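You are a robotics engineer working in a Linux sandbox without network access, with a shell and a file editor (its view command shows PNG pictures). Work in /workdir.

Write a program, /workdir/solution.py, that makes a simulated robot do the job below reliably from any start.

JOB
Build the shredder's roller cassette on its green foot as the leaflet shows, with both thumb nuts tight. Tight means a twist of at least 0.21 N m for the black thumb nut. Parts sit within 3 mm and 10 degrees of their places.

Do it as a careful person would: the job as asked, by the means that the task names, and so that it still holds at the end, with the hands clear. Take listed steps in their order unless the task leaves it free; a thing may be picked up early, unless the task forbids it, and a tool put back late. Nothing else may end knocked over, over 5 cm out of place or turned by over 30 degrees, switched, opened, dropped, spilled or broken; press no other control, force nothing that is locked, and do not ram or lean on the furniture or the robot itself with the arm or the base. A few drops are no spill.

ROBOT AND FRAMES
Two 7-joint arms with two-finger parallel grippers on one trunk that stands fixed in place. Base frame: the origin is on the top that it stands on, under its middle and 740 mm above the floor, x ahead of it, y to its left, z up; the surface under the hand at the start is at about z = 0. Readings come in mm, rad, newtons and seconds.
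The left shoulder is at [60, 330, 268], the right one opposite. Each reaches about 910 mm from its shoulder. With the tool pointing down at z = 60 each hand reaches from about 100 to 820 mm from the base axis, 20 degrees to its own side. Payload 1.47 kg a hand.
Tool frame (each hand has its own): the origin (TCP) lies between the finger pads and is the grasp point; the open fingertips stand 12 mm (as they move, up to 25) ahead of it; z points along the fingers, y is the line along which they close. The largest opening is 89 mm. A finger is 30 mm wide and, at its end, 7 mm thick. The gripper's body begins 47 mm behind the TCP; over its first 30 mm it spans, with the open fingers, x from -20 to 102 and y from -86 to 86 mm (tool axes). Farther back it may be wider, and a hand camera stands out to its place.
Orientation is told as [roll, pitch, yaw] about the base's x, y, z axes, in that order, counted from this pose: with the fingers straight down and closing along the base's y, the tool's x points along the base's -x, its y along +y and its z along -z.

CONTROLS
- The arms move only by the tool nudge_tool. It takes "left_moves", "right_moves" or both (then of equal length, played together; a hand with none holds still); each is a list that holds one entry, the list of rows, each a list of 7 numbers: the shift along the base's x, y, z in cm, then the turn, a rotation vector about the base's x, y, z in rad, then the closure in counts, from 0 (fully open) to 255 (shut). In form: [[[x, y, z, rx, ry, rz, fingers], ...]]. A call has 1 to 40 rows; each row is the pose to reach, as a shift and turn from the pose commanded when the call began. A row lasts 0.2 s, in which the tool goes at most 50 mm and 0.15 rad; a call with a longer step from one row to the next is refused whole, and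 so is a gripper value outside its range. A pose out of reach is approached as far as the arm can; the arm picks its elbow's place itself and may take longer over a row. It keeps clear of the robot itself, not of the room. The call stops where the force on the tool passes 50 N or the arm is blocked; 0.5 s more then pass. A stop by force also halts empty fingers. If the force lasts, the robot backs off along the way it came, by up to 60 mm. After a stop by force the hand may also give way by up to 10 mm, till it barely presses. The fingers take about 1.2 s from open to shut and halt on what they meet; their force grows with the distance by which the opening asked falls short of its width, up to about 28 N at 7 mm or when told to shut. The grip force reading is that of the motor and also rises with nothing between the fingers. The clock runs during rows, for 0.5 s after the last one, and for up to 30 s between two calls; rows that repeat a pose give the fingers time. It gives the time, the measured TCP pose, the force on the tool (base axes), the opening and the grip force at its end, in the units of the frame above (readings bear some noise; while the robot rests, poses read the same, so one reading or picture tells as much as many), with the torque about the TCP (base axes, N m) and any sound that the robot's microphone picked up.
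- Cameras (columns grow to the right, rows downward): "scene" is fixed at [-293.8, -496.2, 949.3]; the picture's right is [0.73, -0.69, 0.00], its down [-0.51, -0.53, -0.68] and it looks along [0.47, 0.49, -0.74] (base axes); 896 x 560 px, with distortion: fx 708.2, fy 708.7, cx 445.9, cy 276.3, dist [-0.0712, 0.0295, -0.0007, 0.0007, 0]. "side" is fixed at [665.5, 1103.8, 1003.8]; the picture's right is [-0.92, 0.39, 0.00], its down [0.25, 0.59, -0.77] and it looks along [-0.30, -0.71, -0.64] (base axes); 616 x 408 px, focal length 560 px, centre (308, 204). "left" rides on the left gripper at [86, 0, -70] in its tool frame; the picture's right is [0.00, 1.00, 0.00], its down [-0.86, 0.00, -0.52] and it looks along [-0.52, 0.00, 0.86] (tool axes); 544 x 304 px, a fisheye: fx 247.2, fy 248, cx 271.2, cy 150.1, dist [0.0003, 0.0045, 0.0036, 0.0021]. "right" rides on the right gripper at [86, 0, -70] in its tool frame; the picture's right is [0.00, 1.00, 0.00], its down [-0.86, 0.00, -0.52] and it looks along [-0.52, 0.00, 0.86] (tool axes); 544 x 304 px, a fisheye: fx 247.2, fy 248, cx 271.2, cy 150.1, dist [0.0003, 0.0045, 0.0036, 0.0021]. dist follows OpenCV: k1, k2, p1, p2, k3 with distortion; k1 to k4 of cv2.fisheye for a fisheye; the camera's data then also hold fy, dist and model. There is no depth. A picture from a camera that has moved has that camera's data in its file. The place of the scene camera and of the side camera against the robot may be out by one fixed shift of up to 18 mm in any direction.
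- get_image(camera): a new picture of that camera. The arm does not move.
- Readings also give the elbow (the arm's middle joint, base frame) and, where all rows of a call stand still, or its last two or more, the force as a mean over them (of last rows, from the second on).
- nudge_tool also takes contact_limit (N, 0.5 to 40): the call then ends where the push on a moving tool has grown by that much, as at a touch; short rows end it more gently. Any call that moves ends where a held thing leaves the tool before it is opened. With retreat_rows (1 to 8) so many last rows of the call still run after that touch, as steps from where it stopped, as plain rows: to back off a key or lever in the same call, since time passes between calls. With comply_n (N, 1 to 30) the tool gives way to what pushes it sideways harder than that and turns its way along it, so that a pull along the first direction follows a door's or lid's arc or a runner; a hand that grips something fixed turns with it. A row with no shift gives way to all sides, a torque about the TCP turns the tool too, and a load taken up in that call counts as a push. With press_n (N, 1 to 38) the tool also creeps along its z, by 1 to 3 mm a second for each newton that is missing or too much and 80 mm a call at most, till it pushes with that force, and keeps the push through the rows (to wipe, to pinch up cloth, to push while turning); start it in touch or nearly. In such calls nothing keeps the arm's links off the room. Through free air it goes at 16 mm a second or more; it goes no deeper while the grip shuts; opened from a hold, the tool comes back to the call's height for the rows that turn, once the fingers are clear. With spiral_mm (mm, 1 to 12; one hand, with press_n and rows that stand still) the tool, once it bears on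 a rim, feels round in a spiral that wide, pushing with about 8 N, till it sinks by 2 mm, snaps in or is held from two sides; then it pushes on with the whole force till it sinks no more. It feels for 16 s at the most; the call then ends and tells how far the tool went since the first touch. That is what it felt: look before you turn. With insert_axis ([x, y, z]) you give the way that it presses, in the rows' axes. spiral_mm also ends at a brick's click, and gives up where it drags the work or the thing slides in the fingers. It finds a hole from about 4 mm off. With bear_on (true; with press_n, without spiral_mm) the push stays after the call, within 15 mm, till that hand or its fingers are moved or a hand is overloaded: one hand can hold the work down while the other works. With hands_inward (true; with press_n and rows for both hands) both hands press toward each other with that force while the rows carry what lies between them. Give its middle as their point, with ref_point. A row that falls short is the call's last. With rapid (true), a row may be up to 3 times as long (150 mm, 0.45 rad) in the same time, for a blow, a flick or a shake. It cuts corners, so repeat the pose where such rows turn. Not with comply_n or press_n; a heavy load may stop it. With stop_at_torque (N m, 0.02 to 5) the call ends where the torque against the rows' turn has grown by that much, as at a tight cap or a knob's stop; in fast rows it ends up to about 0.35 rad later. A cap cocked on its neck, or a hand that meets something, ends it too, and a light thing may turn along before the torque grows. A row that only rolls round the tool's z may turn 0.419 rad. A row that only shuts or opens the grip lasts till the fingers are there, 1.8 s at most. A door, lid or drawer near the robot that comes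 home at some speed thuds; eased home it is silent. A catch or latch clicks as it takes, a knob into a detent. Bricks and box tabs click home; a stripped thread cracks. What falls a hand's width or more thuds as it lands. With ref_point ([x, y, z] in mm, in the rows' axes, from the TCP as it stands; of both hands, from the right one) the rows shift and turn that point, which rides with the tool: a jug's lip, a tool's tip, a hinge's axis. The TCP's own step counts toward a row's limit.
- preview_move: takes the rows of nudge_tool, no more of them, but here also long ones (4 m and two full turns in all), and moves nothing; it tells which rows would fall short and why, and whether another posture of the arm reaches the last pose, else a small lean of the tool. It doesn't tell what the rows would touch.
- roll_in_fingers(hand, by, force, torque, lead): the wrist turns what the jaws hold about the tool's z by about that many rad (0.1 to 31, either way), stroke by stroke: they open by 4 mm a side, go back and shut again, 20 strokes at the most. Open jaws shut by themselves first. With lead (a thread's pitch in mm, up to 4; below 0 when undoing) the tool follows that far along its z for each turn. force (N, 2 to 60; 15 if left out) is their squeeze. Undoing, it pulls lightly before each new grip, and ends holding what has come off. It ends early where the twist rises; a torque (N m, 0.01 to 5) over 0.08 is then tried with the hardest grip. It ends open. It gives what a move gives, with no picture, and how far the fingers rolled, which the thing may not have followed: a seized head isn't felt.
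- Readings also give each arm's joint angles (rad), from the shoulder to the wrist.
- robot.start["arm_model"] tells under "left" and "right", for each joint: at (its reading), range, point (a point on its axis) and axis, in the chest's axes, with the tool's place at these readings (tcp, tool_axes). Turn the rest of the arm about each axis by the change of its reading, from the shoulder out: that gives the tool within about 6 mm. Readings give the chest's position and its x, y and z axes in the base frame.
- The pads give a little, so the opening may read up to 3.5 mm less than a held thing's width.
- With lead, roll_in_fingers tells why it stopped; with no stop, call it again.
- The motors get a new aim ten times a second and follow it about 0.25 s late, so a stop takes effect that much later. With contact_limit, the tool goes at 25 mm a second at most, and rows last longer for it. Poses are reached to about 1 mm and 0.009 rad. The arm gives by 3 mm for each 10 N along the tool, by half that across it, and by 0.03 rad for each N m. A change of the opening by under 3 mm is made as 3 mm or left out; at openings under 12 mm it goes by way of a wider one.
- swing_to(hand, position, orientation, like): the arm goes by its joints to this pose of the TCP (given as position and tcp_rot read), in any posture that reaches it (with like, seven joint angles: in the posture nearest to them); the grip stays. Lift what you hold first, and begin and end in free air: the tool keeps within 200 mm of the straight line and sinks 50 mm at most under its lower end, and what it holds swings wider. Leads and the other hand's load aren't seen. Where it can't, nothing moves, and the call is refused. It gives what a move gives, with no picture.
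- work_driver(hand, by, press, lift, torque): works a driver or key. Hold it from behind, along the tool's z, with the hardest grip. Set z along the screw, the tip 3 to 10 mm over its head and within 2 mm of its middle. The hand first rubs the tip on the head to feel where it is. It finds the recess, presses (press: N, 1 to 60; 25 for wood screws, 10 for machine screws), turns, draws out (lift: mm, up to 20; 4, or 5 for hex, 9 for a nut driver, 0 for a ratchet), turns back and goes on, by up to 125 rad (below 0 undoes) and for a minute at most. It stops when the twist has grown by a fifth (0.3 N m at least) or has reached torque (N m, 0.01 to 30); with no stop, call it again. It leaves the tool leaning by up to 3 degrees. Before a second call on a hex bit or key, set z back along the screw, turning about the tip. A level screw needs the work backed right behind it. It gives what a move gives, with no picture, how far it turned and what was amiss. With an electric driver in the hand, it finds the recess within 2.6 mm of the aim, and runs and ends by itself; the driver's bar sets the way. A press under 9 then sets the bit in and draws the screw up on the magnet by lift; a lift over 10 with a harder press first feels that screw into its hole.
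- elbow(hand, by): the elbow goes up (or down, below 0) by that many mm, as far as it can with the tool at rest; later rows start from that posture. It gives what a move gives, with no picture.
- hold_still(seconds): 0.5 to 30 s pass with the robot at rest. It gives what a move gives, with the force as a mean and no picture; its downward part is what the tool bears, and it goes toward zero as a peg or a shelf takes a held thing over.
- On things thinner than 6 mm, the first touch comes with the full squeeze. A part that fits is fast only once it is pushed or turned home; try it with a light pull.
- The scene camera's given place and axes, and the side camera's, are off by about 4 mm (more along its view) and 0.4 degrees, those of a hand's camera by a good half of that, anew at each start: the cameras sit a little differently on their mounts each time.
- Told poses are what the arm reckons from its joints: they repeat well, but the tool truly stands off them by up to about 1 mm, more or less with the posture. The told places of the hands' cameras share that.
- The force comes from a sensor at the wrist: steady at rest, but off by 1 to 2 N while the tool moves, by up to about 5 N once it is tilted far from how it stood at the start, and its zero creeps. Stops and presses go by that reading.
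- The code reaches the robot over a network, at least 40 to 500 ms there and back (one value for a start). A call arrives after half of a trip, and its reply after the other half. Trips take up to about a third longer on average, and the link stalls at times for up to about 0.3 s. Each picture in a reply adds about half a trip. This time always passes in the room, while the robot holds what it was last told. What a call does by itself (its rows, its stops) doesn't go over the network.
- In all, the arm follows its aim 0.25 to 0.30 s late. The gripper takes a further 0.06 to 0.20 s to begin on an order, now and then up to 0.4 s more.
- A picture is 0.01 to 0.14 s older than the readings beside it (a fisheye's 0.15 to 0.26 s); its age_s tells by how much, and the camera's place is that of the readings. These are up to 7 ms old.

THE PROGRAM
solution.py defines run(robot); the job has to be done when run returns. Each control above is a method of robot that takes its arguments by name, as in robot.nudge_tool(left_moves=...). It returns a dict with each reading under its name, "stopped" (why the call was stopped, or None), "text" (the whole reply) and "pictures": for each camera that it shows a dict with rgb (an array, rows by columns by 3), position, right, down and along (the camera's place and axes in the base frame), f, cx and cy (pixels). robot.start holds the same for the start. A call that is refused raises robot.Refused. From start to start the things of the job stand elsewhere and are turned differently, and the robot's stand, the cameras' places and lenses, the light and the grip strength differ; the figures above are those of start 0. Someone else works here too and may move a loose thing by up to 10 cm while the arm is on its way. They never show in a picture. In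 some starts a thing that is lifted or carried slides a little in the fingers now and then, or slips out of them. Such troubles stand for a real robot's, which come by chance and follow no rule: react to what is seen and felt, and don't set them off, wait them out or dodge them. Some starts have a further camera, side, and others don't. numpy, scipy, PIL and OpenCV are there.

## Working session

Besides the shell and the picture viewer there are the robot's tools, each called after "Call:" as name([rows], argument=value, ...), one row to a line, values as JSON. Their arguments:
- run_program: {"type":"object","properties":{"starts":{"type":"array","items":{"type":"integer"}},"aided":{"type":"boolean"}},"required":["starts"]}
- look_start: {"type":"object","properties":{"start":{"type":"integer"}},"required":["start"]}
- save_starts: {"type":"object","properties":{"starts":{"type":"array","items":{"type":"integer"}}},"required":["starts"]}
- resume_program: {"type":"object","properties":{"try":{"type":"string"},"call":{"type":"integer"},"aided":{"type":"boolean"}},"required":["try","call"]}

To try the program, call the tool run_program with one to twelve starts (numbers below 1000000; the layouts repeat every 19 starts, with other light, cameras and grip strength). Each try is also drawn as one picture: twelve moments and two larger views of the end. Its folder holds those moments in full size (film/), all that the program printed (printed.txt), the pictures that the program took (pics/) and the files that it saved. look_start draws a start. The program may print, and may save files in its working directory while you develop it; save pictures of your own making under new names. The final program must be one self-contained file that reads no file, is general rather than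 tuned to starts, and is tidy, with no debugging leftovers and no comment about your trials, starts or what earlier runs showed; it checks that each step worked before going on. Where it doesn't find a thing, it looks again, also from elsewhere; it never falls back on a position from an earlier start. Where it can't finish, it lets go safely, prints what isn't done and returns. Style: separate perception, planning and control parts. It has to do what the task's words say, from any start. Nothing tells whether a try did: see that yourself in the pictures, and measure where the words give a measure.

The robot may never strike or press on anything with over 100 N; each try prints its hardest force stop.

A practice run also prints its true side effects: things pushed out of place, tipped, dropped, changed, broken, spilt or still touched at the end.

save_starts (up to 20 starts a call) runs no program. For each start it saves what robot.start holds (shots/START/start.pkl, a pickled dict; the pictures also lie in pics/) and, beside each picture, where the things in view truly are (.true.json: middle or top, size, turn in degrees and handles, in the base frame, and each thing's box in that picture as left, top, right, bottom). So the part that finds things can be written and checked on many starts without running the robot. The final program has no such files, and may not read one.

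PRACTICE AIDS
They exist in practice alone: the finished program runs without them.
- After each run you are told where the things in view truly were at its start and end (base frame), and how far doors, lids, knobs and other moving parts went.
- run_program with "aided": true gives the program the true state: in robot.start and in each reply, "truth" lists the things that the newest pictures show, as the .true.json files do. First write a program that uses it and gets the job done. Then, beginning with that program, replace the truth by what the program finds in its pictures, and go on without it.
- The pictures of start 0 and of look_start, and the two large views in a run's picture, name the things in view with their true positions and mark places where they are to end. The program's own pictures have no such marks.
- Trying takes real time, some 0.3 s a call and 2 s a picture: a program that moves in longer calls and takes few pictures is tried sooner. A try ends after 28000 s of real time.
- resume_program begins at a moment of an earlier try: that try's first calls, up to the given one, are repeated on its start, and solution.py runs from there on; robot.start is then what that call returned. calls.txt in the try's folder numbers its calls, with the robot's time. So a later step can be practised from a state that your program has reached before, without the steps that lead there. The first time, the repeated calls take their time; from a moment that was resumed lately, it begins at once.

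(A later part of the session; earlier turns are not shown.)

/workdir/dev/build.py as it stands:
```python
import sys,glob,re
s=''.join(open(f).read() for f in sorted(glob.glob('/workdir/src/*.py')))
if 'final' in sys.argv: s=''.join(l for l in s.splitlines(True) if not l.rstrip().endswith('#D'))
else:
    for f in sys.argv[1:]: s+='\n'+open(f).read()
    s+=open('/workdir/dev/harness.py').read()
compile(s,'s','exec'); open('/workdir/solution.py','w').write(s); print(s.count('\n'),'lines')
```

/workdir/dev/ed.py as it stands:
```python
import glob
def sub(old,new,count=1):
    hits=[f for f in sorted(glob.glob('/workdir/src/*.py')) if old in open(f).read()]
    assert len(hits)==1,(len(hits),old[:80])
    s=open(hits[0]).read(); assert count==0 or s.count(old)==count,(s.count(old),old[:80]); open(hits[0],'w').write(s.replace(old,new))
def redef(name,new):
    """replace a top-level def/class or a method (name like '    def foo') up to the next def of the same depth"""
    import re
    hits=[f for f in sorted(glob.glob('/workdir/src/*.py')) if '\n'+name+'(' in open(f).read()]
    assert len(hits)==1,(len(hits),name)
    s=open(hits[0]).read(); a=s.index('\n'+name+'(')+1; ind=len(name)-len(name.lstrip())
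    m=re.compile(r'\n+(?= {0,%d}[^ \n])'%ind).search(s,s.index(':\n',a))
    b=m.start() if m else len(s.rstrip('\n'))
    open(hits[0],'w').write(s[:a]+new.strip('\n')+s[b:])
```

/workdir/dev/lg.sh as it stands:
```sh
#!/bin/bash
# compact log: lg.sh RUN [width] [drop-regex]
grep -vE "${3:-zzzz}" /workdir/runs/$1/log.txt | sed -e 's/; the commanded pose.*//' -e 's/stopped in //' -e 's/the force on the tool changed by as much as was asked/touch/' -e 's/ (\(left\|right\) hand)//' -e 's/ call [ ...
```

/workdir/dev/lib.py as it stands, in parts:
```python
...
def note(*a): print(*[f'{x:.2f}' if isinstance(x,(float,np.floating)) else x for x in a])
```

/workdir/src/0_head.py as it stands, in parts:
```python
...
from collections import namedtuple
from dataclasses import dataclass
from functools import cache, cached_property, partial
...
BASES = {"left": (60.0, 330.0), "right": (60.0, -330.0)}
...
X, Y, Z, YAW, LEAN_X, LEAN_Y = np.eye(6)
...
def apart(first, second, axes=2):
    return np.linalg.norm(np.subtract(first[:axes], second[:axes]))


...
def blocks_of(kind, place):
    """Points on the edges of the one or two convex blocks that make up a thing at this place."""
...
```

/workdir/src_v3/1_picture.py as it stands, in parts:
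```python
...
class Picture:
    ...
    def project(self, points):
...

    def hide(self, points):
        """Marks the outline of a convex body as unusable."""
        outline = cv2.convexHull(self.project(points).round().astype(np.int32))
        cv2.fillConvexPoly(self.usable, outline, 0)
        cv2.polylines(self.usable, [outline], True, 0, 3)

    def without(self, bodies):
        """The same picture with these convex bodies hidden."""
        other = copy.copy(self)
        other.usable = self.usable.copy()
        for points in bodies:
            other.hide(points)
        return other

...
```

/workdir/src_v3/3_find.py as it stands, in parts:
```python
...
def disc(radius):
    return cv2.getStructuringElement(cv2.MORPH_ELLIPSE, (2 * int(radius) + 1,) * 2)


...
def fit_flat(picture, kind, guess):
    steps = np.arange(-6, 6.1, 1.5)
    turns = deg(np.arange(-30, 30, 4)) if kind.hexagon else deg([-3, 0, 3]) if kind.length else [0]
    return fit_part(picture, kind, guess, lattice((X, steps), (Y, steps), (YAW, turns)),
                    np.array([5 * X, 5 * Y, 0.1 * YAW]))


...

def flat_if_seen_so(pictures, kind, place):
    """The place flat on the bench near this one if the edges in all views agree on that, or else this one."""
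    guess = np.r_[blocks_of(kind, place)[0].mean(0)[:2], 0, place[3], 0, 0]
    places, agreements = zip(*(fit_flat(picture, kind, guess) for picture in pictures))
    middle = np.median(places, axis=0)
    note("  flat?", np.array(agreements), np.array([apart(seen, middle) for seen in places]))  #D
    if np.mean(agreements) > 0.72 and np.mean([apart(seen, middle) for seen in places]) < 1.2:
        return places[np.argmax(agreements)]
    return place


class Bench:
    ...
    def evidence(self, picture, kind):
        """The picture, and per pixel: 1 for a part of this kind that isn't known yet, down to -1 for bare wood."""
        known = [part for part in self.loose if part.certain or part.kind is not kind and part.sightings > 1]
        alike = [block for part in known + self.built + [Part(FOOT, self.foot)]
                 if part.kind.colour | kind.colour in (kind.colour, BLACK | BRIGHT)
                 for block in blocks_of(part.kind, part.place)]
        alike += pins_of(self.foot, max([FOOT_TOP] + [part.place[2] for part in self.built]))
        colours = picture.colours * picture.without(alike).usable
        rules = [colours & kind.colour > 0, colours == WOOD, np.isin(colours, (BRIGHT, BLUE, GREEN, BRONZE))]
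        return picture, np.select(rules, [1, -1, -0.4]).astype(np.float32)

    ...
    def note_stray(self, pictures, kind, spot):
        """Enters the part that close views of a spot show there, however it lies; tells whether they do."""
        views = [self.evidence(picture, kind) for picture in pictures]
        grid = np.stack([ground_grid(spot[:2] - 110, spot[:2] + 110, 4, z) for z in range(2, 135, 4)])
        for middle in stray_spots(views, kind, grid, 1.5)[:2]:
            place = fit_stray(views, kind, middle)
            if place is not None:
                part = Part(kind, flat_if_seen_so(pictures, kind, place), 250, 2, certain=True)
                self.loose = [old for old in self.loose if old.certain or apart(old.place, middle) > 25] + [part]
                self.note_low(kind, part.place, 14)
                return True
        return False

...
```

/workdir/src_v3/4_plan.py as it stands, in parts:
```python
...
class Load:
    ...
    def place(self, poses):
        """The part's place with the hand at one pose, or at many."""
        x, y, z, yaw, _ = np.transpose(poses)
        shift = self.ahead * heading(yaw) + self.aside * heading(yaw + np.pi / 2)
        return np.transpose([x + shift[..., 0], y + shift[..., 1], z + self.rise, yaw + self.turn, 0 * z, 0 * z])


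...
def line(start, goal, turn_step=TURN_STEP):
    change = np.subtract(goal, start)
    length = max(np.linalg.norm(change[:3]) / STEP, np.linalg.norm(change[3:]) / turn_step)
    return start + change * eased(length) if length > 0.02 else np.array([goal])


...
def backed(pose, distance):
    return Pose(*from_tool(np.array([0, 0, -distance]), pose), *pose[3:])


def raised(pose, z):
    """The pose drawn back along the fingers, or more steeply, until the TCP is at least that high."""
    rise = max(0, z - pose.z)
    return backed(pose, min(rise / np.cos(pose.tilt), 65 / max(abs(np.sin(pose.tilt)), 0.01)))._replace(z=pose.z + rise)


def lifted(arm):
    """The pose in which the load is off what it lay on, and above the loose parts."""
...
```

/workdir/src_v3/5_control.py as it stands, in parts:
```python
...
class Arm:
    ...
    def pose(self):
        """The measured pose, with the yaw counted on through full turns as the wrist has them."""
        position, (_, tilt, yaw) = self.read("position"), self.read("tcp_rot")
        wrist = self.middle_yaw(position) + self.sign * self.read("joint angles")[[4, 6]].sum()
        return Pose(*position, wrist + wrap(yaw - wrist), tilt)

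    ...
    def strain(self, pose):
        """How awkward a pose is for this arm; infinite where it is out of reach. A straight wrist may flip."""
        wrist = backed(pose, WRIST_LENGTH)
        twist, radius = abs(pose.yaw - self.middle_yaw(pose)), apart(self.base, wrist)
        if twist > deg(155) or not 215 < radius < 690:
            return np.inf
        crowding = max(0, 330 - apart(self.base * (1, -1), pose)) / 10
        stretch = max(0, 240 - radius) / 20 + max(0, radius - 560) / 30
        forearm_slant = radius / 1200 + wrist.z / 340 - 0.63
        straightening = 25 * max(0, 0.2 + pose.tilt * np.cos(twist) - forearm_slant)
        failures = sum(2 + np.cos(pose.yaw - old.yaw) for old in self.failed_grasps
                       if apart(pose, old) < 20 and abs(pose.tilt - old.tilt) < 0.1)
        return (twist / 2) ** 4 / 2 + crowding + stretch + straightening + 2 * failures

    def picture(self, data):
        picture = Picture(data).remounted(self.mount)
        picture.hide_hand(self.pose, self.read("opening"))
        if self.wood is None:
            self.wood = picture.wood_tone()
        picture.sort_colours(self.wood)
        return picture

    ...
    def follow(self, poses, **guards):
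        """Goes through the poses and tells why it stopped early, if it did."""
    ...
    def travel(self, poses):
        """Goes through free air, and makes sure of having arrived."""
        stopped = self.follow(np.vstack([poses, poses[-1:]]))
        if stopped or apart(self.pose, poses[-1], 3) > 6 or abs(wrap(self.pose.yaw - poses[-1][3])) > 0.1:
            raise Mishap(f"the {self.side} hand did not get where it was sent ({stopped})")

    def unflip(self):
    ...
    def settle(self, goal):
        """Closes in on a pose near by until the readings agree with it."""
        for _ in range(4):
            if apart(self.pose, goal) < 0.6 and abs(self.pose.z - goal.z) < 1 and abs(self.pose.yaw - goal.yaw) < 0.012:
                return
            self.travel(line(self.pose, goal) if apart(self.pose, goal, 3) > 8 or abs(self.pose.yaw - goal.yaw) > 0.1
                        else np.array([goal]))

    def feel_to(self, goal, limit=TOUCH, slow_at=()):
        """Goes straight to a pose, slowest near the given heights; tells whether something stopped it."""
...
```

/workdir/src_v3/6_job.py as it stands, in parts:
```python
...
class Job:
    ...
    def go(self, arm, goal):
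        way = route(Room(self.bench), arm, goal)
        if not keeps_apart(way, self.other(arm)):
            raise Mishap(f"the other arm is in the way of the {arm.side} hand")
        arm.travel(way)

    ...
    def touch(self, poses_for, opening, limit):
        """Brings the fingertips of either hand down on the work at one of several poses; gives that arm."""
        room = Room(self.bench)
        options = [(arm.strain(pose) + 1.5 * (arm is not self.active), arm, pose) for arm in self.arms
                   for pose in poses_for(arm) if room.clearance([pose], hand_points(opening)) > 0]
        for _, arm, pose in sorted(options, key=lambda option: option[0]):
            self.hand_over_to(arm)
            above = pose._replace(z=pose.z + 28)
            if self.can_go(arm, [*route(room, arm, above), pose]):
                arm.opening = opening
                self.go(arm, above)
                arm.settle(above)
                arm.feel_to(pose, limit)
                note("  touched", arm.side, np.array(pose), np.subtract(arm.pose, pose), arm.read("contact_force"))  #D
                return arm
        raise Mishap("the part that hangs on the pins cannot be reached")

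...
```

```bash
cd /workdir/dev && cat > e41.py <<'E'
from ed import *
redef('def flat_if_seen_so','''
def level_if_seen_so(pictures, kind, place):
    """The place level on the bench near this one, either way up, if the edges in all views agree; else this one."""
    upright = np.r_[blocks_of(kind, place)[0].mean(0)[:2], 0, place[3], 0, 0]
    accounts = [(0.7, place)]
    for guess in [upright, upright + kind.height * Z + np.pi * LEAN_X][:1 + bool(kind.waist)]:
        places, agreements = zip(*(fit_flat(picture, kind, guess) for picture in pictures))
        spread = np.mean([apart(seen, np.median(places, axis=0)) for seen in places])
        accounts.append((np.mean(agreements) - 0.08 * spread, places[np.argmax(agreements)]))
    note("  level?", np.array([account[0] for account in accounts]))  #D
    return max(accounts, key=lambda account: account[0])[1]
''')
sub('flat_if_seen_so(pictures, kind, place), 250','level_if_seen_so(pictures, kind, place), 250')
sub('''    def hide(self, points):''','''    def covered_by(self, points):
        """Per pixel: whether it lies among these points, which stand a few mm apart."""
        pixels = self.project(points).round().astype(int)[:, ::-1]
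        layer = np.zeros_like(self.usable)
        layer[tuple(pixels[((pixels >= 0) & (pixels < layer.shape)).all(1)].T)] = 1
        return cv2.dilate(layer, disc(4))

    def hide(self, points):''')
sub('''        colours = picture.colours * picture.without(alike).usable
''','''        colours = picture.colours * picture.without(alike).usable * picture.covered_by(self.grid[self.clear[0] > 0])
''')
sub('''        """The picture, and per pixel: 1 for a part of this kind that isn't known yet, down to -1 for bare wood."""
''','''        """The picture, and per pixel: 1 for a part of this kind that isn't known yet, down to -1 for bare wood.

        Only the open bench counts: the leaflet and the robot's stand have the parts' colours too.
        """
''')
redef('def raised','''
def raised(pose, z):
    """The pose with the TCP at least that high. Close to the robot, a tilted hand also draws back."""
    rise = max(0, z - pose.z)
    close = min(apart(base, pose) for base in BASES.values()) < 260
    return backed(pose, close * min(rise, 65 / max(abs(np.sin(pose.tilt)), 0.01)))._replace(z=pose.z + rise)
''')
sub('straightening = 25 *','straightening = 12 *')
sub('''        stopped = self.follow(np.vstack([poses, poses[-1:]]))
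''','''        stopped = self.follow(np.vstack([poses, poses[-1:]]))
        if not stopped and 6 < apart(self.pose, poses[-1], 3) < 30:
            stopped = self.follow(line(self.pose, poses[-1]))
''')
sub('''                arm.opening = opening
                self.go(arm, above)
                arm.settle(above)
                arm.feel_to(pose, limit)
''','''                arm.opening = opening
                with arm.attempt(pose):
                    self.go(arm, above)
                    arm.settle(above)
                    arm.feel_to(pose, limit)
''')
sub('''    def picture(self, data):''','''    @contextmanager
    def attempt(self, pose):
        """Keeps a pose in mind as a failure unless the work at it runs through."""
        self.failed_grasps.append(pose)
        yield
        self.failed_grasps.pop()

    def picture(self, data):''')
sub('from dataclasses import dataclass','from contextlib import contextmanager\nfrom dataclasses import dataclass')
E
python3 e41.py && cd .. && python3 dev/build.py && grep -n "def disc" src/*.py; cat dev/x_first.py; bash dev/lg.sh 027_start10 700 "pic|truth" | tail -8
```

```text
1815 lines
src/3_find.py:29:def disc(radius):
_leaflet = leaflet
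def leaflet(): return _leaflet()[:3]
STEP ring 22 83 570.60| parked right True [225.8 -566.8]| preview left hand would fall short: row 16 (row 16: the arm would meet the robot's body; short by 44.0 mm and 0.0 rad; another posture of the arm reaches the last pose)| unreachable left [172.35 531.66 23.22 2.92 0]| preview left hand would fall short: row 18 (row 18: the arm would meet the robot's body; short by 44.0 mm and 0.0 rad; another posture of the arm reaches the last pose)| unreachable left [172.35 531.66 23.22 2.66 0]| preview left hand would fall short: row 14 (row 14: the arm would meet the robot's body; short by 44.0 mm and 0.0 rad; another posture of the arm reaches the last pose)| unreachable left [172.35 531.66 23.22 
STEP ring 22 83 579.00| on pins 0.30 0.24 7.33 -0.10| preview left hand would fall short: row 18 (row 18: the arm would meet the robot's body; short by 50.0 mm and 0.0 rad; another posture of the arm reaches the last pose)| unreachable left [172.66 527.39 23.22 2.92 0]| preview left hand would fall short: row 18 (row 18: the arm would meet the robot's body; short by 50.0 mm and 0.0 rad; another posture of the arm reaches the last pose)| unreachable left [172.66 527.39 23.22 2.66 0]| preview left hand would fall short: row 19 (row 19: the arm would meet the robot's body; short by 50.0 mm and 0.0 rad; another posture of the arm reaches the last pose)| unreachable left [172.66 527.39 23.22 3.19
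STEP ring 22 83 596.00| on pins 0.30 0.24 8.12 0.00| preview left hand would fall short: row 18 (row 18: the arm would meet the robot's body; short by 49.0 mm and 0.0 rad; another posture of the arm reaches the last pose)| unreachable left [172.66 527.39 23.22 2.92 0]| preview left hand would fall short: row 18 (row 18: the arm would meet the robot's body; short by 49.0 mm and 0.0 rad; another posture of the arm reaches the last pose)| unreachable left [172.66 527.39 23.22 2.66 0]| preview left hand would fall short: row 19 (row 19: the arm would meet the robot's body; short by 50.0 mm and 0.0 rad; another posture of the arm reaches the last pose)| unreachable left [172.66 527.39 23.22 3.19 
STEP ring 22 83 612.30| on pins 0.41 0.27 5.26 -0.06| preview left hand would fall short: row 18 (row 18: the arm would meet the robot's body; short by 52.0 mm and 0.0 rad; another posture of the arm reaches the last pose)| unreachable left [172.66 527.39 23.22 2.92 0]| preview left hand would fall short: row 18 (row 18: the arm would meet the robot's body; short by 52.0 mm and 0.0 rad; another posture of the arm reaches the last pose)| unreachable left [172.66 527.39 23.22 2.66 0]| preview left hand would fall short: row 19 (row 19: the arm would meet the robot's body; short by 50.0 mm and 0.0 rad; another posture of the arm reaches the last pose)| unreachable left [172.66 527.39 23.22 3.19
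STEP ring 22 83 628.30| on pins 0.30 0.24 7.72 -0.05| preview left hand would fall short: row 18 (row 18: the arm would meet the robot's body; short by 50.0 mm and 0.0 rad; another posture of the arm reaches the last pose)| unreachable left [172.66 527.39 23.22 2.92 0]| preview left hand would fall short: row 18 (row 18: the arm would meet the robot's body; short by 50.0 mm and 0.0 rad; another posture of the arm reaches the last pose)| unreachable left [172.66 527.39 23.22 2.66 0]| preview left hand would fall short: row 19 (row 19: the arm would meet the robot's body; short by 52.0 mm and 0.0 rad; another posture of the arm reaches the last pose)| unreachable left [172.66 527.39 23.22 3.19
STEP ring 22 83 644.40| on pins 0.37 0.27 7.87 -0.06| preview left hand would fall short: row 18 (row 18: the arm would meet the robot's body; short by 56.0 mm and 0.0 rad; another posture of the arm reaches the last pose)| unreachable left [172.66 527.39 23.22 2.92 0]| preview left hand would fall short: row 18 (row 18: the arm would meet the robot's body; short by 52.0 mm and 0.0 rad; another posture of the arm reaches the last pose)| unreachable left [172.66 527.39 23.22 2.66 0]| preview left hand would fall short: row 19 (row 19: the arm would meet the robot's body; short by 57.0 mm and 0.0 rad; another posture of the arm reaches the last pose)| unreachable left [172.66 527.39 23.22 3.19
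STEP ring 22 83 660.40| on pins 0.39 0.30 3.83 -0.10| preview left hand would fall short: row 18 (row 18: the arm would meet the robot's body; short by 52.0 mm and 0.0 rad; another posture of the arm reaches the last pose)| unreachable left [172.66 527.39 23.22 2.92 0]| preview left hand would fall short: row 18 (row 18: the arm would meet the robot's body; short by 52.0 mm and 0.0 rad; another posture of the arm reaches the last pose)| unreachable left [172.66 527.39 23.22 2.66 0]| preview left hand would fall short: row 19 (row 19: the arm would meet the robot's body; short by 52.0 mm and 0.0 rad; another posture of the arm reaches the last pose)| unreachable left [172.66 527.39 23.22 3.19
STEP ring 22 83 676.80| on pins 0.37 0.22 7.72 -0.07| preview left hand would fall short: row 18 (row 18: the arm would meet the robot's body; short by 49.0 mm and 0.0 rad; another posture of the arm reaches the last pose)| unreachable left [172.66 527.39 23.22 2.92 0]| preview left hand would fall short: row 18 (row 18: the arm would meet the robot's body; short by 49.0 mm and 0.0 rad; another posture of the arm reaches the last pose)| unreachable left [172.66 527.39 23.22 2.66 0]| preview left hand would fall short: row 19 (row 19: the arm would meet the robot's body; short by 49.0 mm and 0.0 rad; another posture of the arm reaches the last pose)| unreachable left [172.66 527.39 23.22 3.19
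```

Call:
run_program(starts=[7,9,11,5,10,13,17,18], aided=true)

```text
start 7: the program ran to its end; ended at 1783 s after 1003 calls; force stops 0; side effects: none; picture: runs/034_start7/film.png
truly, at the start (base frame, mm): cream gear middle [447.0, 406.0, 6.0], turned 132.0 degrees; cream gear middle [652.0, 267.0, 6.0], turned 133.0 degrees; black gear cover middle [11.0, 174.0, 4.0], turned 141.0 degrees; ribbed steel ring middle [488.0, 582.0, 6.0], turned 61.0 degrees; blue spacer middle [56.0, -101.0, 6.0], turned -13.0 degrees; ribbed steel ring middle [312.0, 534.0, 6.0], turned -35.0 degrees; blue spacer middle [218.0, 295.0, 6.0], turned 121.0 degrees; ribbed steel ring middle [610.0, 395.0, 6.0], turned 94.0 degrees; blue spacer middle [158.0, 166.0, 6.0], turned -92.0 degrees; ribbed steel ring middle [642.0, 553.0, 6.0], turned -98.0 degrees; blue spacer middle [200.0, 119.0, 6.0], turned -63.0 degrees; ribbed steel ring middle [283.0, 351.0, 6.0], turned 160.0 degrees; blue spacer middle [131.0, -2.0, 6.0], turned 134.0 degrees; green end plate middle [240.0, -176.0, 5.0], turned -44.0 degrees; bronze bush middle [559.0, 442.0, 9.0], turned 121.0 degrees; bronze bush middle [371.0, 387.0, 9.0], turned 166.0 degrees
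truly, at the end (base frame, mm): cream gear middle [355.0, 242.0, 24.0], turned 45.0 degrees; cream gear middle [324.0, 210.0, 24.0], turned 55.0 degrees; black gear cover middle [340.0, 226.0, 35.0], turned 45.0 degrees; ribbed steel ring middle [355.0, 242.0, 45.0], turned -16.0 degrees; blue spacer middle [356.0, 242.0, 88.0], turned 74.0 degrees; ribbed steel ring middle [355.0, 242.0, 67.0], turned -135.0 degrees; blue spacer middle [356.0, 242.0, 77.0], turned 74.0 degrees; ribbed steel ring middle [324.0, 211.0, 56.0], turned 55.0 degrees; blue spacer middle [355.0, 242.0, 56.0], turned -106.0 degrees; ribbed steel ring middle [355.0, 242.0, 99.0], turned 121.0 degrees; blue spacer middle [324.0, 211.0, 45.0], turned -52.0 degrees; ribbed steel ring middle [324.0, 210.0, 78.0], turned 113.0 degrees; blue spacer middle [324.0, 211.0, 67.0], turned 136.0 degrees; green end plate middle [240.0, -176.0, 5.0], turned -44.0 degrees; bronze bush middle [559.0, 442.0, 9.0], turned 121.0 degrees; bronze bush middle [371.0, 387.0, 9.0], turned 166.0 degrees
Trying again, as the spacer is not on its pins.
Trying again, as the ring is not on its pins.
Trying again, as the ring does not go down to its seat.
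Trying again, as the ring does not go down to its seat.
Trying again, as the ring does not go down to its seat.
Trying again, as the ring does not go down to its seat.
Trying again, as the ring does not go down to its seat.
Trying again, as the ring does not go down to its seat.
Trying again, as the ring does not go down to its seat.
Trying again, as the ring does not go down to its seat.
Trying again, as the ring does not go down to its seat.
Not done, as the ring could not be seated. Still to be fitted: ring, spacer, end plate, bush, bush, thumb nut, thumb nut.
sim 1782 s, real 2591 s, cpu 69 s, 1003 calls, 152 pics

start 9: the program ran to its end; ended at 1205 s after 584 calls; force stops 0; side effects: none; picture: runs/034_start9/film.png
truly, at the start (base frame, mm): cream gear middle [424.0, 57.0, 6.0], turned 40.0 degrees; cream gear middle [408.0, 169.0, 6.0], turned -82.0 degrees; black gear cover middle [247.0, -298.0, 4.0], turned -46.0 degrees; ribbed steel ring middle [187.0, 122.0, 6.0], turned 114.0 degrees; blue spacer middle [424.0, -42.0, 6.0], turned -99.0 degrees; ribbed steel ring middle [406.0, 434.0, 6.0], turned 98.0 degrees; blue spacer middle [447.0, -373.0, 6.0], turned 28.0 degrees; ribbed steel ring middle [488.0, 145.0, 6.0], turned -109.0 degrees; blue spacer middle [185.0, -161.0, 6.0], turned -123.0 degrees; ribbed steel ring middle [199.0, 293.0, 6.0], turned 37.0 degrees; blue spacer middle [488.0, -43.0, 6.0], turned -7.0 degrees; ribbed steel ring middle [501.0, 311.0, 6.0], turned 29.0 degrees; blue spacer middle [390.0, -350.0, 6.0], turned 134.0 degrees; green end plate middle [565.0, -227.0, 5.0], turned -55.0 degrees; bronze bush middle [345.0, 269.0, 9.0], turned -175.0 degrees; bronze bush middle [227.0, 218.0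, 9.0], turned -38.0 degrees
truly, at the end (base frame, mm): cream gear middle [330.0, 72.0, 24.0], turned 90.0 degrees; cream gear middle [330.0, 28.0, 24.0], turned -140.0 degrees; black gear cover middle [330.0, 50.0, 35.0], turned 90.0 degrees; ribbed steel ring middle [330.0, 72.0, 45.0], turned 90.0 degrees; blue spacer middle [329.0, 28.0, 45.0], turned -99.0 degrees; ribbed steel ring middle [330.0, 28.0, 56.0], turned 100.0 degrees; blue spacer middle [330.0, 28.0, 67.0], turned 44.0 degrees; ribbed steel ring middle [330.0, 28.0, 78.0], turned -80.0 degrees; blue spacer middle [330.0, 28.0, 89.0], turned -136.0 degrees; ribbed steel ring middle [330.0, 72.0, 89.0], turned 29.0 degrees; blue spacer middle [330.0, 72.0, 78.0], turned 53.0 degrees; ribbed steel ring middle [330.0, 72.0, 67.0], turned -89.0 degrees; blue spacer middle [330.0, 72.0, 56.0], turned -135.0 degrees; green end plate middle [330.0, 50.0, 101.0], turned -90.0 degrees; bronze bush middle [330.0, 72.0, 106.0], turned 140.0 degrees; bronze bush middle [330.0, 28.0, 106.0], turned -33.0 degrees
Trying again, as the left hand did not get where it was sent (stopped in row 9 (left hand): the held thing left the tool; the commanded pose is now the measured one).
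Trying again, as the left hand did not get where it was sent (stopped in row 22 (left hand): the held thing left the tool; the commanded pose is now the measured one).
A thumb nut is tightened to 0.27 N m.
A thumb nut is tightened to 0.27 N m.
The cassette is built and both thumb nuts are tight.
sim 1205 s, real 1056 s, cpu 50 s, 584 calls, 98 pics

start 11: the program ran to its end; ended at 1087 s after 523 calls; force stops 0; side effects: none; picture: runs/034_start11/film.png
truly, at the start (base frame, mm): cream gear middle [271.0, -39.0, 6.0], turned 114.0 degrees; cream gear middle [135.0, -163.0, 6.0], turned 34.0 degrees; black gear cover middle [175.0, -514.0, 4.0], turned 28.0 degrees; ribbed steel ring middle [139.0, -5.0, 6.0], turned 100.0 degrees; blue spacer middle [487.0, -200.0, 6.0], turned -95.0 degrees; ribbed steel ring middle [456.0, -347.0, 6.0], turned -172.0 degrees; blue spacer middle [179.0, -267.0, 6.0], turned 87.0 degrees; ribbed steel ring middle [235.0, 66.0, 6.0], turned 78.0 degrees; blue spacer middle [336.0, -616.0, 6.0], turned -77.0 degrees; ribbed steel ring middle [367.0, 69.0, 6.0], turned -13.0 degrees; blue spacer middle [280.0, -678.0, 6.0], turned 103.0 degrees; ribbed steel ring middle [612.0, 40.0, 6.0], turned -172.0 degrees; blue spacer middle [167.0, -347.0, 6.0], turned 34.0 degrees; green end plate middle [459.0, -592.0, 5.0], turned -108.0 degrees; bronze bush middle [334.0, -505.0, 9.0], turned -150.0 degrees; bronze bush middle [442.0, -38.0, 9.0], turned 74.0 degrees
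truly, at the end (base frame, mm): cream gear middle [330.0, -228.0, 24.0], turned 89.0 degrees; cream gear middle [330.0, -272.0, 24.0], turned 40.0 degrees; black gear cover middle [330.0, -250.0, 35.0], turned 90.0 degrees; ribbed steel ring middle [330.0, -272.0, 78.0], turned -139.0 degrees; blue spacer middle [331.0, -272.0, 67.0], turned -95.0 degrees; ribbed steel ring middle [330.0, -272.0, 56.0], turned -138.0 degrees; blue spacer middle [330.0, -228.0, 78.0], turned 118.0 degrees; ribbed steel ring middle [330.0, -228.0, 67.0], turned 90.0 degrees; blue spacer middle [330.0, -272.0, 45.0], turned -5.0 degrees; ribbed steel ring middle [330.0, -228.0, 45.0], turned -30.0 degrees; blue spacer middle [330.0, -228.0, 56.0], turned 178.0 degrees; ribbed steel ring middle [330.0, -228.0, 89.0], turned -150.0 degrees; blue spacer middle [330.0, -272.0, 89.0], turned 47.0 degrees; green end plate middle [330.0, -250.0, 101.0], turned -90.0 degrees; bronze bush middle [330.0, -272.0, 106.0], turned -105.0 degrees; bronze bush middle [330.0, -228.0, 106.0], turned 74.0 degrees
Trying again, as the fingers missed the spacer.
A thumb nut is tightened to 0.25 N m.
A thumb nut is tightened to 0.27 N m.
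The cassette is built and both thumb nuts are tight.
sim 1087 s, real 986 s, cpu 42 s, 523 calls, 88 pics

start 5: the program ran to its end; ended at 1291 s after 553 calls; force stops 0; side effects: none; picture: runs/034_start5/film.png
truly, at the start (base frame, mm): cream gear middle [434.0, 398.0, 6.0], turned 132.0 degrees; cream gear middle [244.0, 457.0, 6.0], turned -157.0 degrees; black gear cover middle [171.0, -43.0, 4.0], turned 6.0 degrees; ribbed steel ring middle [556.0, 412.0, 6.0], turned 172.0 degrees; blue spacer middle [479.0, -68.0, 6.0], turned 16.0 degrees; ribbed steel ring middle [392.0, -110.0, 6.0], turned -102.0 degrees; blue spacer middle [116.0, -257.0, 6.0], turned 13.0 degrees; ribbed steel ring middle [254.0, 326.0, 6.0], turned 60.0 degrees; blue spacer middle [507.0, 5.0, 6.0], turned -171.0 degrees; ribbed steel ring middle [153.0, 152.0, 6.0], turned 119.0 degrees; blue spacer middle [434.0, -221.0, 6.0], turned 122.0 degrees; ribbed steel ring middle [366.0, 235.0, 6.0], turned 134.0 degrees; blue spacer middle [378.0, -357.0, 6.0], turned -155.0 degrees; green end plate middle [551.0, -286.0, 5.0], turned 107.0 degrees; bronze bush middle [224.0, 35.0, 9.0], turned -76.0 degrees; bronze bush middle [411.0, 77.0, 9.0], turned 169.0 degrees
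truly, at the end (base frame, mm): cream gear middle [330.0, 72.0, 24.0], turned 90.0 degrees; cream gear middle [330.0, 28.0, 24.0], turned 160.0 degrees; black gear cover middle [330.0, 50.0, 35.0], turned 90.0 degrees; ribbed steel ring middle [330.0, 72.0, 67.0], turned 91.0 degrees; blue spacer middle [330.0, 72.0, 56.0], turned 45.0 degrees; ribbed steel ring middle [330.0, 72.0, 45.0], turned -90.0 degrees; blue spacer middle [330.0, 28.0, 89.0], turned 35.0 degrees; ribbed steel ring middle [330.0, 28.0, 78.0], turned 40.0 degrees; blue spacer middle [330.0, 72.0, 78.0], turned 155.0 degrees; ribbed steel ring middle [330.0, 72.0, 89.0], turned 149.0 degrees; blue spacer middle [330.0, 28.0, 67.0], turned 121.0 degrees; ribbed steel ring middle [330.0, 28.0, 56.0], turned 99.0 degrees; blue spacer middle [330.0, 29.0, 45.0], turned -131.0 degrees; green end plate middle [330.0, 50.0, 101.0], turned 90.0 degrees; bronze bush middle [330.0, 72.0, 106.0], turned -128.0 degrees; bronze bush middle [330.0, 28.0, 106.0], turned -102.0 degrees
A thumb nut is tightened to 0.23 N m.
A thumb nut is tightened to 0.27 N m.
The cassette is built and both thumb nuts are tight.
sim 1291 s, real 1191 s, cpu 46 s, 553 calls, 84 pics

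start 10: the program ran to its end; ended at 1489 s after 688 calls; force stops 0; side effects: none; picture: runs/034_start10/film.png
truly, at the start (base frame, mm): cream gear middle [151.0, 70.0, 6.0], turned 124.0 degrees; cream gear middle [229.0, 359.0, 6.0], turned 5.0 degrees; black gear cover middle [201.0, -104.0, 4.0], turned -119.0 degrees; ribbed steel ring middle [155.0, 205.0, 6.0], turned 115.0 degrees; blue spacer middle [219.0, -277.0, 6.0], turned 132.0 degrees; ribbed steel ring middle [338.0, 331.0, 6.0], turned -165.0 degrees; blue spacer middle [378.0, 248.0, 6.0], turned 159.0 degrees; ribbed steel ring middle [448.0, 239.0, 6.0], turned -72.0 degrees; blue spacer middle [235.0, -342.0, 6.0], turned -123.0 degrees; ribbed steel ring middle [301.0, 465.0, 6.0], turned -144.0 degrees; blue spacer middle [380.0, 83.0, 6.0], turned -116.0 degrees; ribbed steel ring middle [171.0, 528.0, 6.0], turned 152.0 degrees; blue spacer middle [327.0, -134.0, 6.0], turned -85.0 degrees; green end plate middle [410.0, -173.0, 5.0], turned 75.0 degrees; bronze bush middle [412.0, 148.0, 9.0], turned -176.0 degrees; bronze bush middle [474.0, 49.0, 9.0], turned 146.0 degrees
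truly, at the end (base frame, mm): cream gear middle [280.0, 172.0, 24.0], turned 150.0 degrees; cream gear middle [280.0, 128.0, 24.0], turned -22.0 degrees; black gear cover middle [280.0, 150.0, 35.0], turned -90.0 degrees; ribbed steel ring middle [280.0, 172.0, 89.0], turned 88.0 degrees; blue spacer middle [279.0, 173.0, 78.0], turned 150.0 degrees; ribbed steel ring middle [280.0, 128.0, 56.0], turned 161.0 degrees; blue spacer middle [280.0, 129.0, 67.0], turned 101.0 degrees; ribbed steel ring middle [280.0, 128.0, 78.0], turned -22.0 degrees; blue spacer middle [280.0, 129.0, 89.0], turned -108.0 degrees; ribbed steel ring middle [280.0, 172.0, 45.0], turned -150.0 degrees; blue spacer middle [280.0, 172.0, 56.0], turned -118.0 degrees; ribbed steel ring middle [280.0, 172.0, 67.0], turned 89.0 degrees; blue spacer middle [280.0, 128.0, 45.0], turned -94.0 degrees; green end plate middle [280.0, 150.0, 101.0], turned 90.0 degrees; bronze bush middle [280.0, 172.0, 106.0], turned -178.0 degrees; bronze bush middle [280.0, 128.0, 106.0], turned -177.0 degrees
Trying again, as the right hand did not get where it was sent (stopped in row 16 (right hand): the held thing left the tool; the commanded pose is now the measured one).
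solution.py:680: RuntimeWarning: invalid value encountered in arccos
  note("  stray", kind.name, spot, " ".join(f"{m:.2f}/{place_at(n)[2]:.0f}/{np.degrees(np.arccos(turn_of(place_at(n))[2, 2])):.0f}" for m, n in fine))  #D
Trying again, as the right hand did not get where it was sent (stopped in row 19 (right hand): the held thing left the tool; the commanded pose is now the measured one).
Trying again, as the left hand did not get where it was sent (stopped in row 15 (left hand): the held thing left the tool; the commanded pose is now the measured one).
A thumb nut is tightened to 0.23 N m.
Trying again, as the left hand did not get where it was sent (stopped in row 5 (left hand): the held thing left the tool; the commanded pose is now the measured one).
A thumb nut is tightened to 0.24 N m.
The cassette is built and both thumb nuts are tight.
sim 1489 s, real 1383 s, cpu 56 s, 688 calls, 108 pics

start 13: the program ran to its end; ended at 1033 s after 526 calls; force stops 0; side effects: none; picture: runs/034_start13/film.png
truly, at the start (base frame, mm): cream gear middle [446.0, 66.0, 6.0], turned -172.0 degrees; cream gear middle [152.0, 454.0, 6.0], turned -161.0 degrees; black gear cover middle [111.0, -73.0, 4.0], turned 94.0 degrees; ribbed steel ring middle [304.0, 293.0, 6.0], turned -122.0 degrees; blue spacer middle [510.0, -372.0, 6.0], turned 26.0 degrees; ribbed steel ring middle [219.0, 150.0, 6.0], turned -20.0 degrees; blue spacer middle [324.0, -330.0, 6.0], turned -68.0 degrees; ribbed steel ring middle [230.0, 26.0, 6.0], turned 136.0 degrees; blue spacer middle [517.0, -184.0, 6.0], turned -60.0 degrees; ribbed steel ring middle [353.0, 538.0, 6.0], turned 81.0 degrees; blue spacer middle [433.0, 133.0, 6.0], turned 148.0 degrees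; ribbed steel ring middle [517.0, 359.0, 6.0], turned -77.0 degrees; blue spacer middle [290.0, -128.0, 6.0], turned 86.0 degrees; green end plate middle [448.0, -187.0, 5.0], turned 86.0 degrees; bronze bush middle [278.0, 440.0, 9.0], turned -170.0 degrees; bronze bush middle [465.0, 210.0, 9.0], turned 54.0 degrees
truly, at the end (base frame, mm): cream gear middle [330.0, 122.0, 24.0], turned -149.0 degrees; cream gear middle [330.0, 78.0, 24.0], turned 101.0 degrees; black gear cover middle [330.0, 100.0, 35.0], turned 90.0 degrees; ribbed steel ring middle [330.0, 78.0, 78.0], turned -140.0 degrees; blue spacer middle [330.0, 122.0, 78.0], turned 40.0 degrees; ribbed steel ring middle [330.0, 122.0, 67.0], turned -32.0 degrees; blue spacer middle [330.0, 78.0, 45.0], turned -54.0 degrees; ribbed steel ring middle [330.0, 122.0, 45.0], turned 90.0 degrees; blue spacer middle [329.0, 78.0, 89.0], turned 30.0 degrees; ribbed steel ring middle [330.0, 78.0, 56.0], turned 39.0 degrees; blue spacer middle [330.0, 122.0, 56.0], turned 149.0 degrees; ribbed steel ring middle [330.0, 122.0, 89.0], turned -91.0 degrees; blue spacer middle [330.0, 79.0, 67.0], turned 71.0 degrees; green end plate middle [330.0, 100.0, 101.0], turned 90.0 degrees; bronze bush middle [330.0, 78.0, 106.0], turned 145.0 degrees; bronze bush middle [330.0, 122.0, 106.0], turned 54.0 degrees
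Trying again, as the left hand did not get where it was sent (stopped in row 5 (left hand): the held thing left the tool; the commanded pose is now the measured one).
A thumb nut is tightened to 0.30 N m.
A thumb nut is tightened to 0.30 N m.
The cassette is built and both thumb nuts are tight.
sim 1033 s, real 883 s, cpu 42 s, 526 calls, 88 pics

start 17: the program ran to its end; ended at 1330 s after 644 calls; force stops 0; side effects: none; picture: runs/034_start17/film.png
truly, at the start (base frame, mm): cream gear middle [445.0, 67.0, 6.0], turned -82.0 degrees; cream gear middle [379.0, 489.0, 6.0], turned 95.0 degrees; black gear cover middle [132.0, -93.0, 4.0], turned -119.0 degrees; ribbed steel ring middle [191.0, 224.0, 6.0], turned -161.0 degrees; blue spacer middle [404.0, 0.0, 6.0], turned 164.0 degrees; ribbed steel ring middle [186.0, 465.0, 6.0], turned 26.0 degrees; blue spacer middle [239.0, 84.0, 6.0], turned -148.0 degrees; ribbed steel ring middle [456.0, 386.0, 6.0], turned 163.0 degrees; blue spacer middle [385.0, -321.0, 6.0], turned -170.0 degrees; ribbed steel ring middle [279.0, 439.0, 6.0], turned 47.0 degrees; blue spacer middle [263.0, -141.0, 6.0], turned 74.0 degrees; ribbed steel ring middle [246.0, 342.0, 6.0], turned -73.0 degrees; blue spacer middle [374.0, -241.0, 6.0], turned -131.0 degrees; green end plate middle [504.0, -220.0, 5.0], turned -119.0 degrees; bronze bush middle [362.0, 311.0, 9.0], turned -61.0 degrees; bronze bush middle [443.0, 453.0, 9.0], turned -135.0 degrees
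truly, at the end (base frame, mm): cream gear middle [330.0, 172.0, 24.0], turned -90.0 degrees; cream gear middle [330.0, 128.0, 24.0], turned 40.0 degrees; black gear cover middle [330.0, 150.0, 35.0], turned -90.0 degrees; ribbed steel ring middle [330.0, 172.0, 89.0], turned 149.0 degrees; blue spacer middle [330.0, 128.0, 45.0], turned 167.0 degrees; ribbed steel ring middle [330.0, 128.0, 78.0], turned -20.0 degrees; blue spacer middle [331.0, 172.0, 56.0], turned -149.0 degrees; ribbed steel ring middle [330.0, 172.0, 45.0], turned 149.0 degrees; blue spacer middle [330.0, 128.0, 89.0], turned -138.0 degrees; ribbed steel ring middle [330.0, 128.0, 56.0], turned 40.0 degrees; blue spacer middle [330.0, 128.0, 67.0], turned 76.0 degrees; ribbed steel ring middle [330.0, 172.0, 67.0], turned -86.0 degrees; blue spacer middle [330.0, 172.0, 78.0], turned -132.0 degrees; green end plate middle [330.0, 150.0, 101.0], turned -90.0 degrees; bronze bush middle [330.0, 128.0, 106.0], turned -91.0 degrees; bronze bush middle [330.0, 172.0, 106.0], turned -135.0 degrees
solution.py:680: RuntimeWarning: invalid value encountered in arccos
  note("  stray", kind.name, spot, " ".join(f"{m:.2f}/{place_at(n)[2]:.0f}/{np.degrees(np.arccos(turn_of(place_at(n))[2, 2])):.0f}" for m, n in fine))  #D
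Trying again, as the fingers did not get down to the gear cover.
Trying again, as the left hand did not get where it was sent (stopped in row 8 (left hand): the held thing left the tool; the commanded pose is now the measured one).
A thumb nut is tightened to 0.27 N m.
Trying again, as the left hand did not get where it was sent (stopped in row 9 (left hand): the held thing left the tool; the commanded pose is now the measured one).
A thumb nut is tightened to 0.27 N m.
The cassette is built and both thumb nuts are tight.
sim 1330 s, real 1131 s, cpu 58 s, 644 calls, 114 pics

start 18: the program ran to its end; ended at 1465 s after 670 calls; force stops 0; side effects: none; picture: runs/034_start18/film.png
truly, at the start (base frame, mm): cream gear middle [436.0, 305.0, 6.0], turned 82.0 degrees; cream gear middle [201.0, 81.0, 6.0], turned 2.0 degrees; black gear cover middle [283.0, -321.0, 4.0], turned -95.0 degrees; ribbed steel ring middle [170.0, 392.0, 6.0], turned 114.0 degrees; blue spacer middle [518.0, 24.0, 6.0], turned -73.0 degrees; ribbed steel ring middle [348.0, 266.0, 6.0], turned 150.0 degrees; blue spacer middle [270.0, -186.0, 6.0], turned 139.0 degrees; ribbed steel ring middle [417.0, 67.0, 6.0], turned -91.0 degrees; blue spacer middle [247.0, -122.0, 6.0], turned 154.0 degrees; ribbed steel ring middle [552.0, 405.0, 6.0], turned -66.0 degrees; blue spacer middle [175.0, -159.0, 6.0], turned 5.0 degrees; ribbed steel ring middle [252.0, 233.0, 6.0], turned -114.0 degrees; blue spacer middle [409.0, -376.0, 6.0], turned -74.0 degrees; green end plate middle [437.0, -204.0, 5.0], turned 106.0 degrees; bronze bush middle [320.0, 426.0, 9.0], turned 170.0 degrees; bronze bush middle [517.0, -57.0, 9.0], turned -18.0 degrees
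truly, at the end (base frame, mm): cream gear middle [330.0, 28.0, 24.0], turned 41.0 degrees; cream gear middle [330.0, 72.0, 24.0], turned 30.0 degrees; black gear cover middle [330.0, 50.0, 35.0], turned -90.0 degrees; blue spacer middle [330.0, 72.0, 78.0], turned -164.0 degrees; ribbed steel ring middle [330.0, 72.0, 45.0], turned 150.0 degrees; blue spacer middle [330.0, 28.0, 45.0], turned 137.0 degrees; ribbed steel ring middle [330.0, 28.0, 56.0], turned -22.0 degrees; blue spacer middle [330.0, 28.0, 67.0], turned 153.0 degrees; ribbed steel ring middle [330.0, 28.0, 78.0], turned -18.0 degrees; blue spacer middle [330.0, 28.0, 89.0], turned -34.0 degrees; blue spacer middle [330.0, 72.0, 56.0], turned -59.0 degrees; green end plate middle [330.0, 50.0, 101.0], turned 90.0 degrees; bronze bush middle [330.0, 72.0, 106.0], turned 140.0 degrees; bronze bush middle [330.0, 28.0, 106.0], turned 57.0 degrees; black thumb nut middle [330.0, 125.0, 115.0], turned 129.0 degrees; black thumb nut middle [330.0, -25.0, 115.0], turned -68.0 degrees
Trying again, as the fingers missed the ring.
Trying again, as the left hand did not get where it was sent (stopped in row 27 (left hand): the held thing left the tool; the commanded pose is now the measured one).
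Trying again, as the right hand did not get where it was sent (stopped in row 11 (right hand): the held thing left the tool; the commanded pose is now the measured one).
A thumb nut is tightened to 0.27 N m.
Trying again, as the left hand did not get where it was sent (stopped in row 11 (left hand): the held thing left the tool; the commanded pose is now the measured one).
A thumb nut is tightened to 0.24 N m.
The cassette is built and both thumb nuts are tight.
sim 1465 s, real 1292 s, cpu 54 s, 670 calls, 118 pics
```

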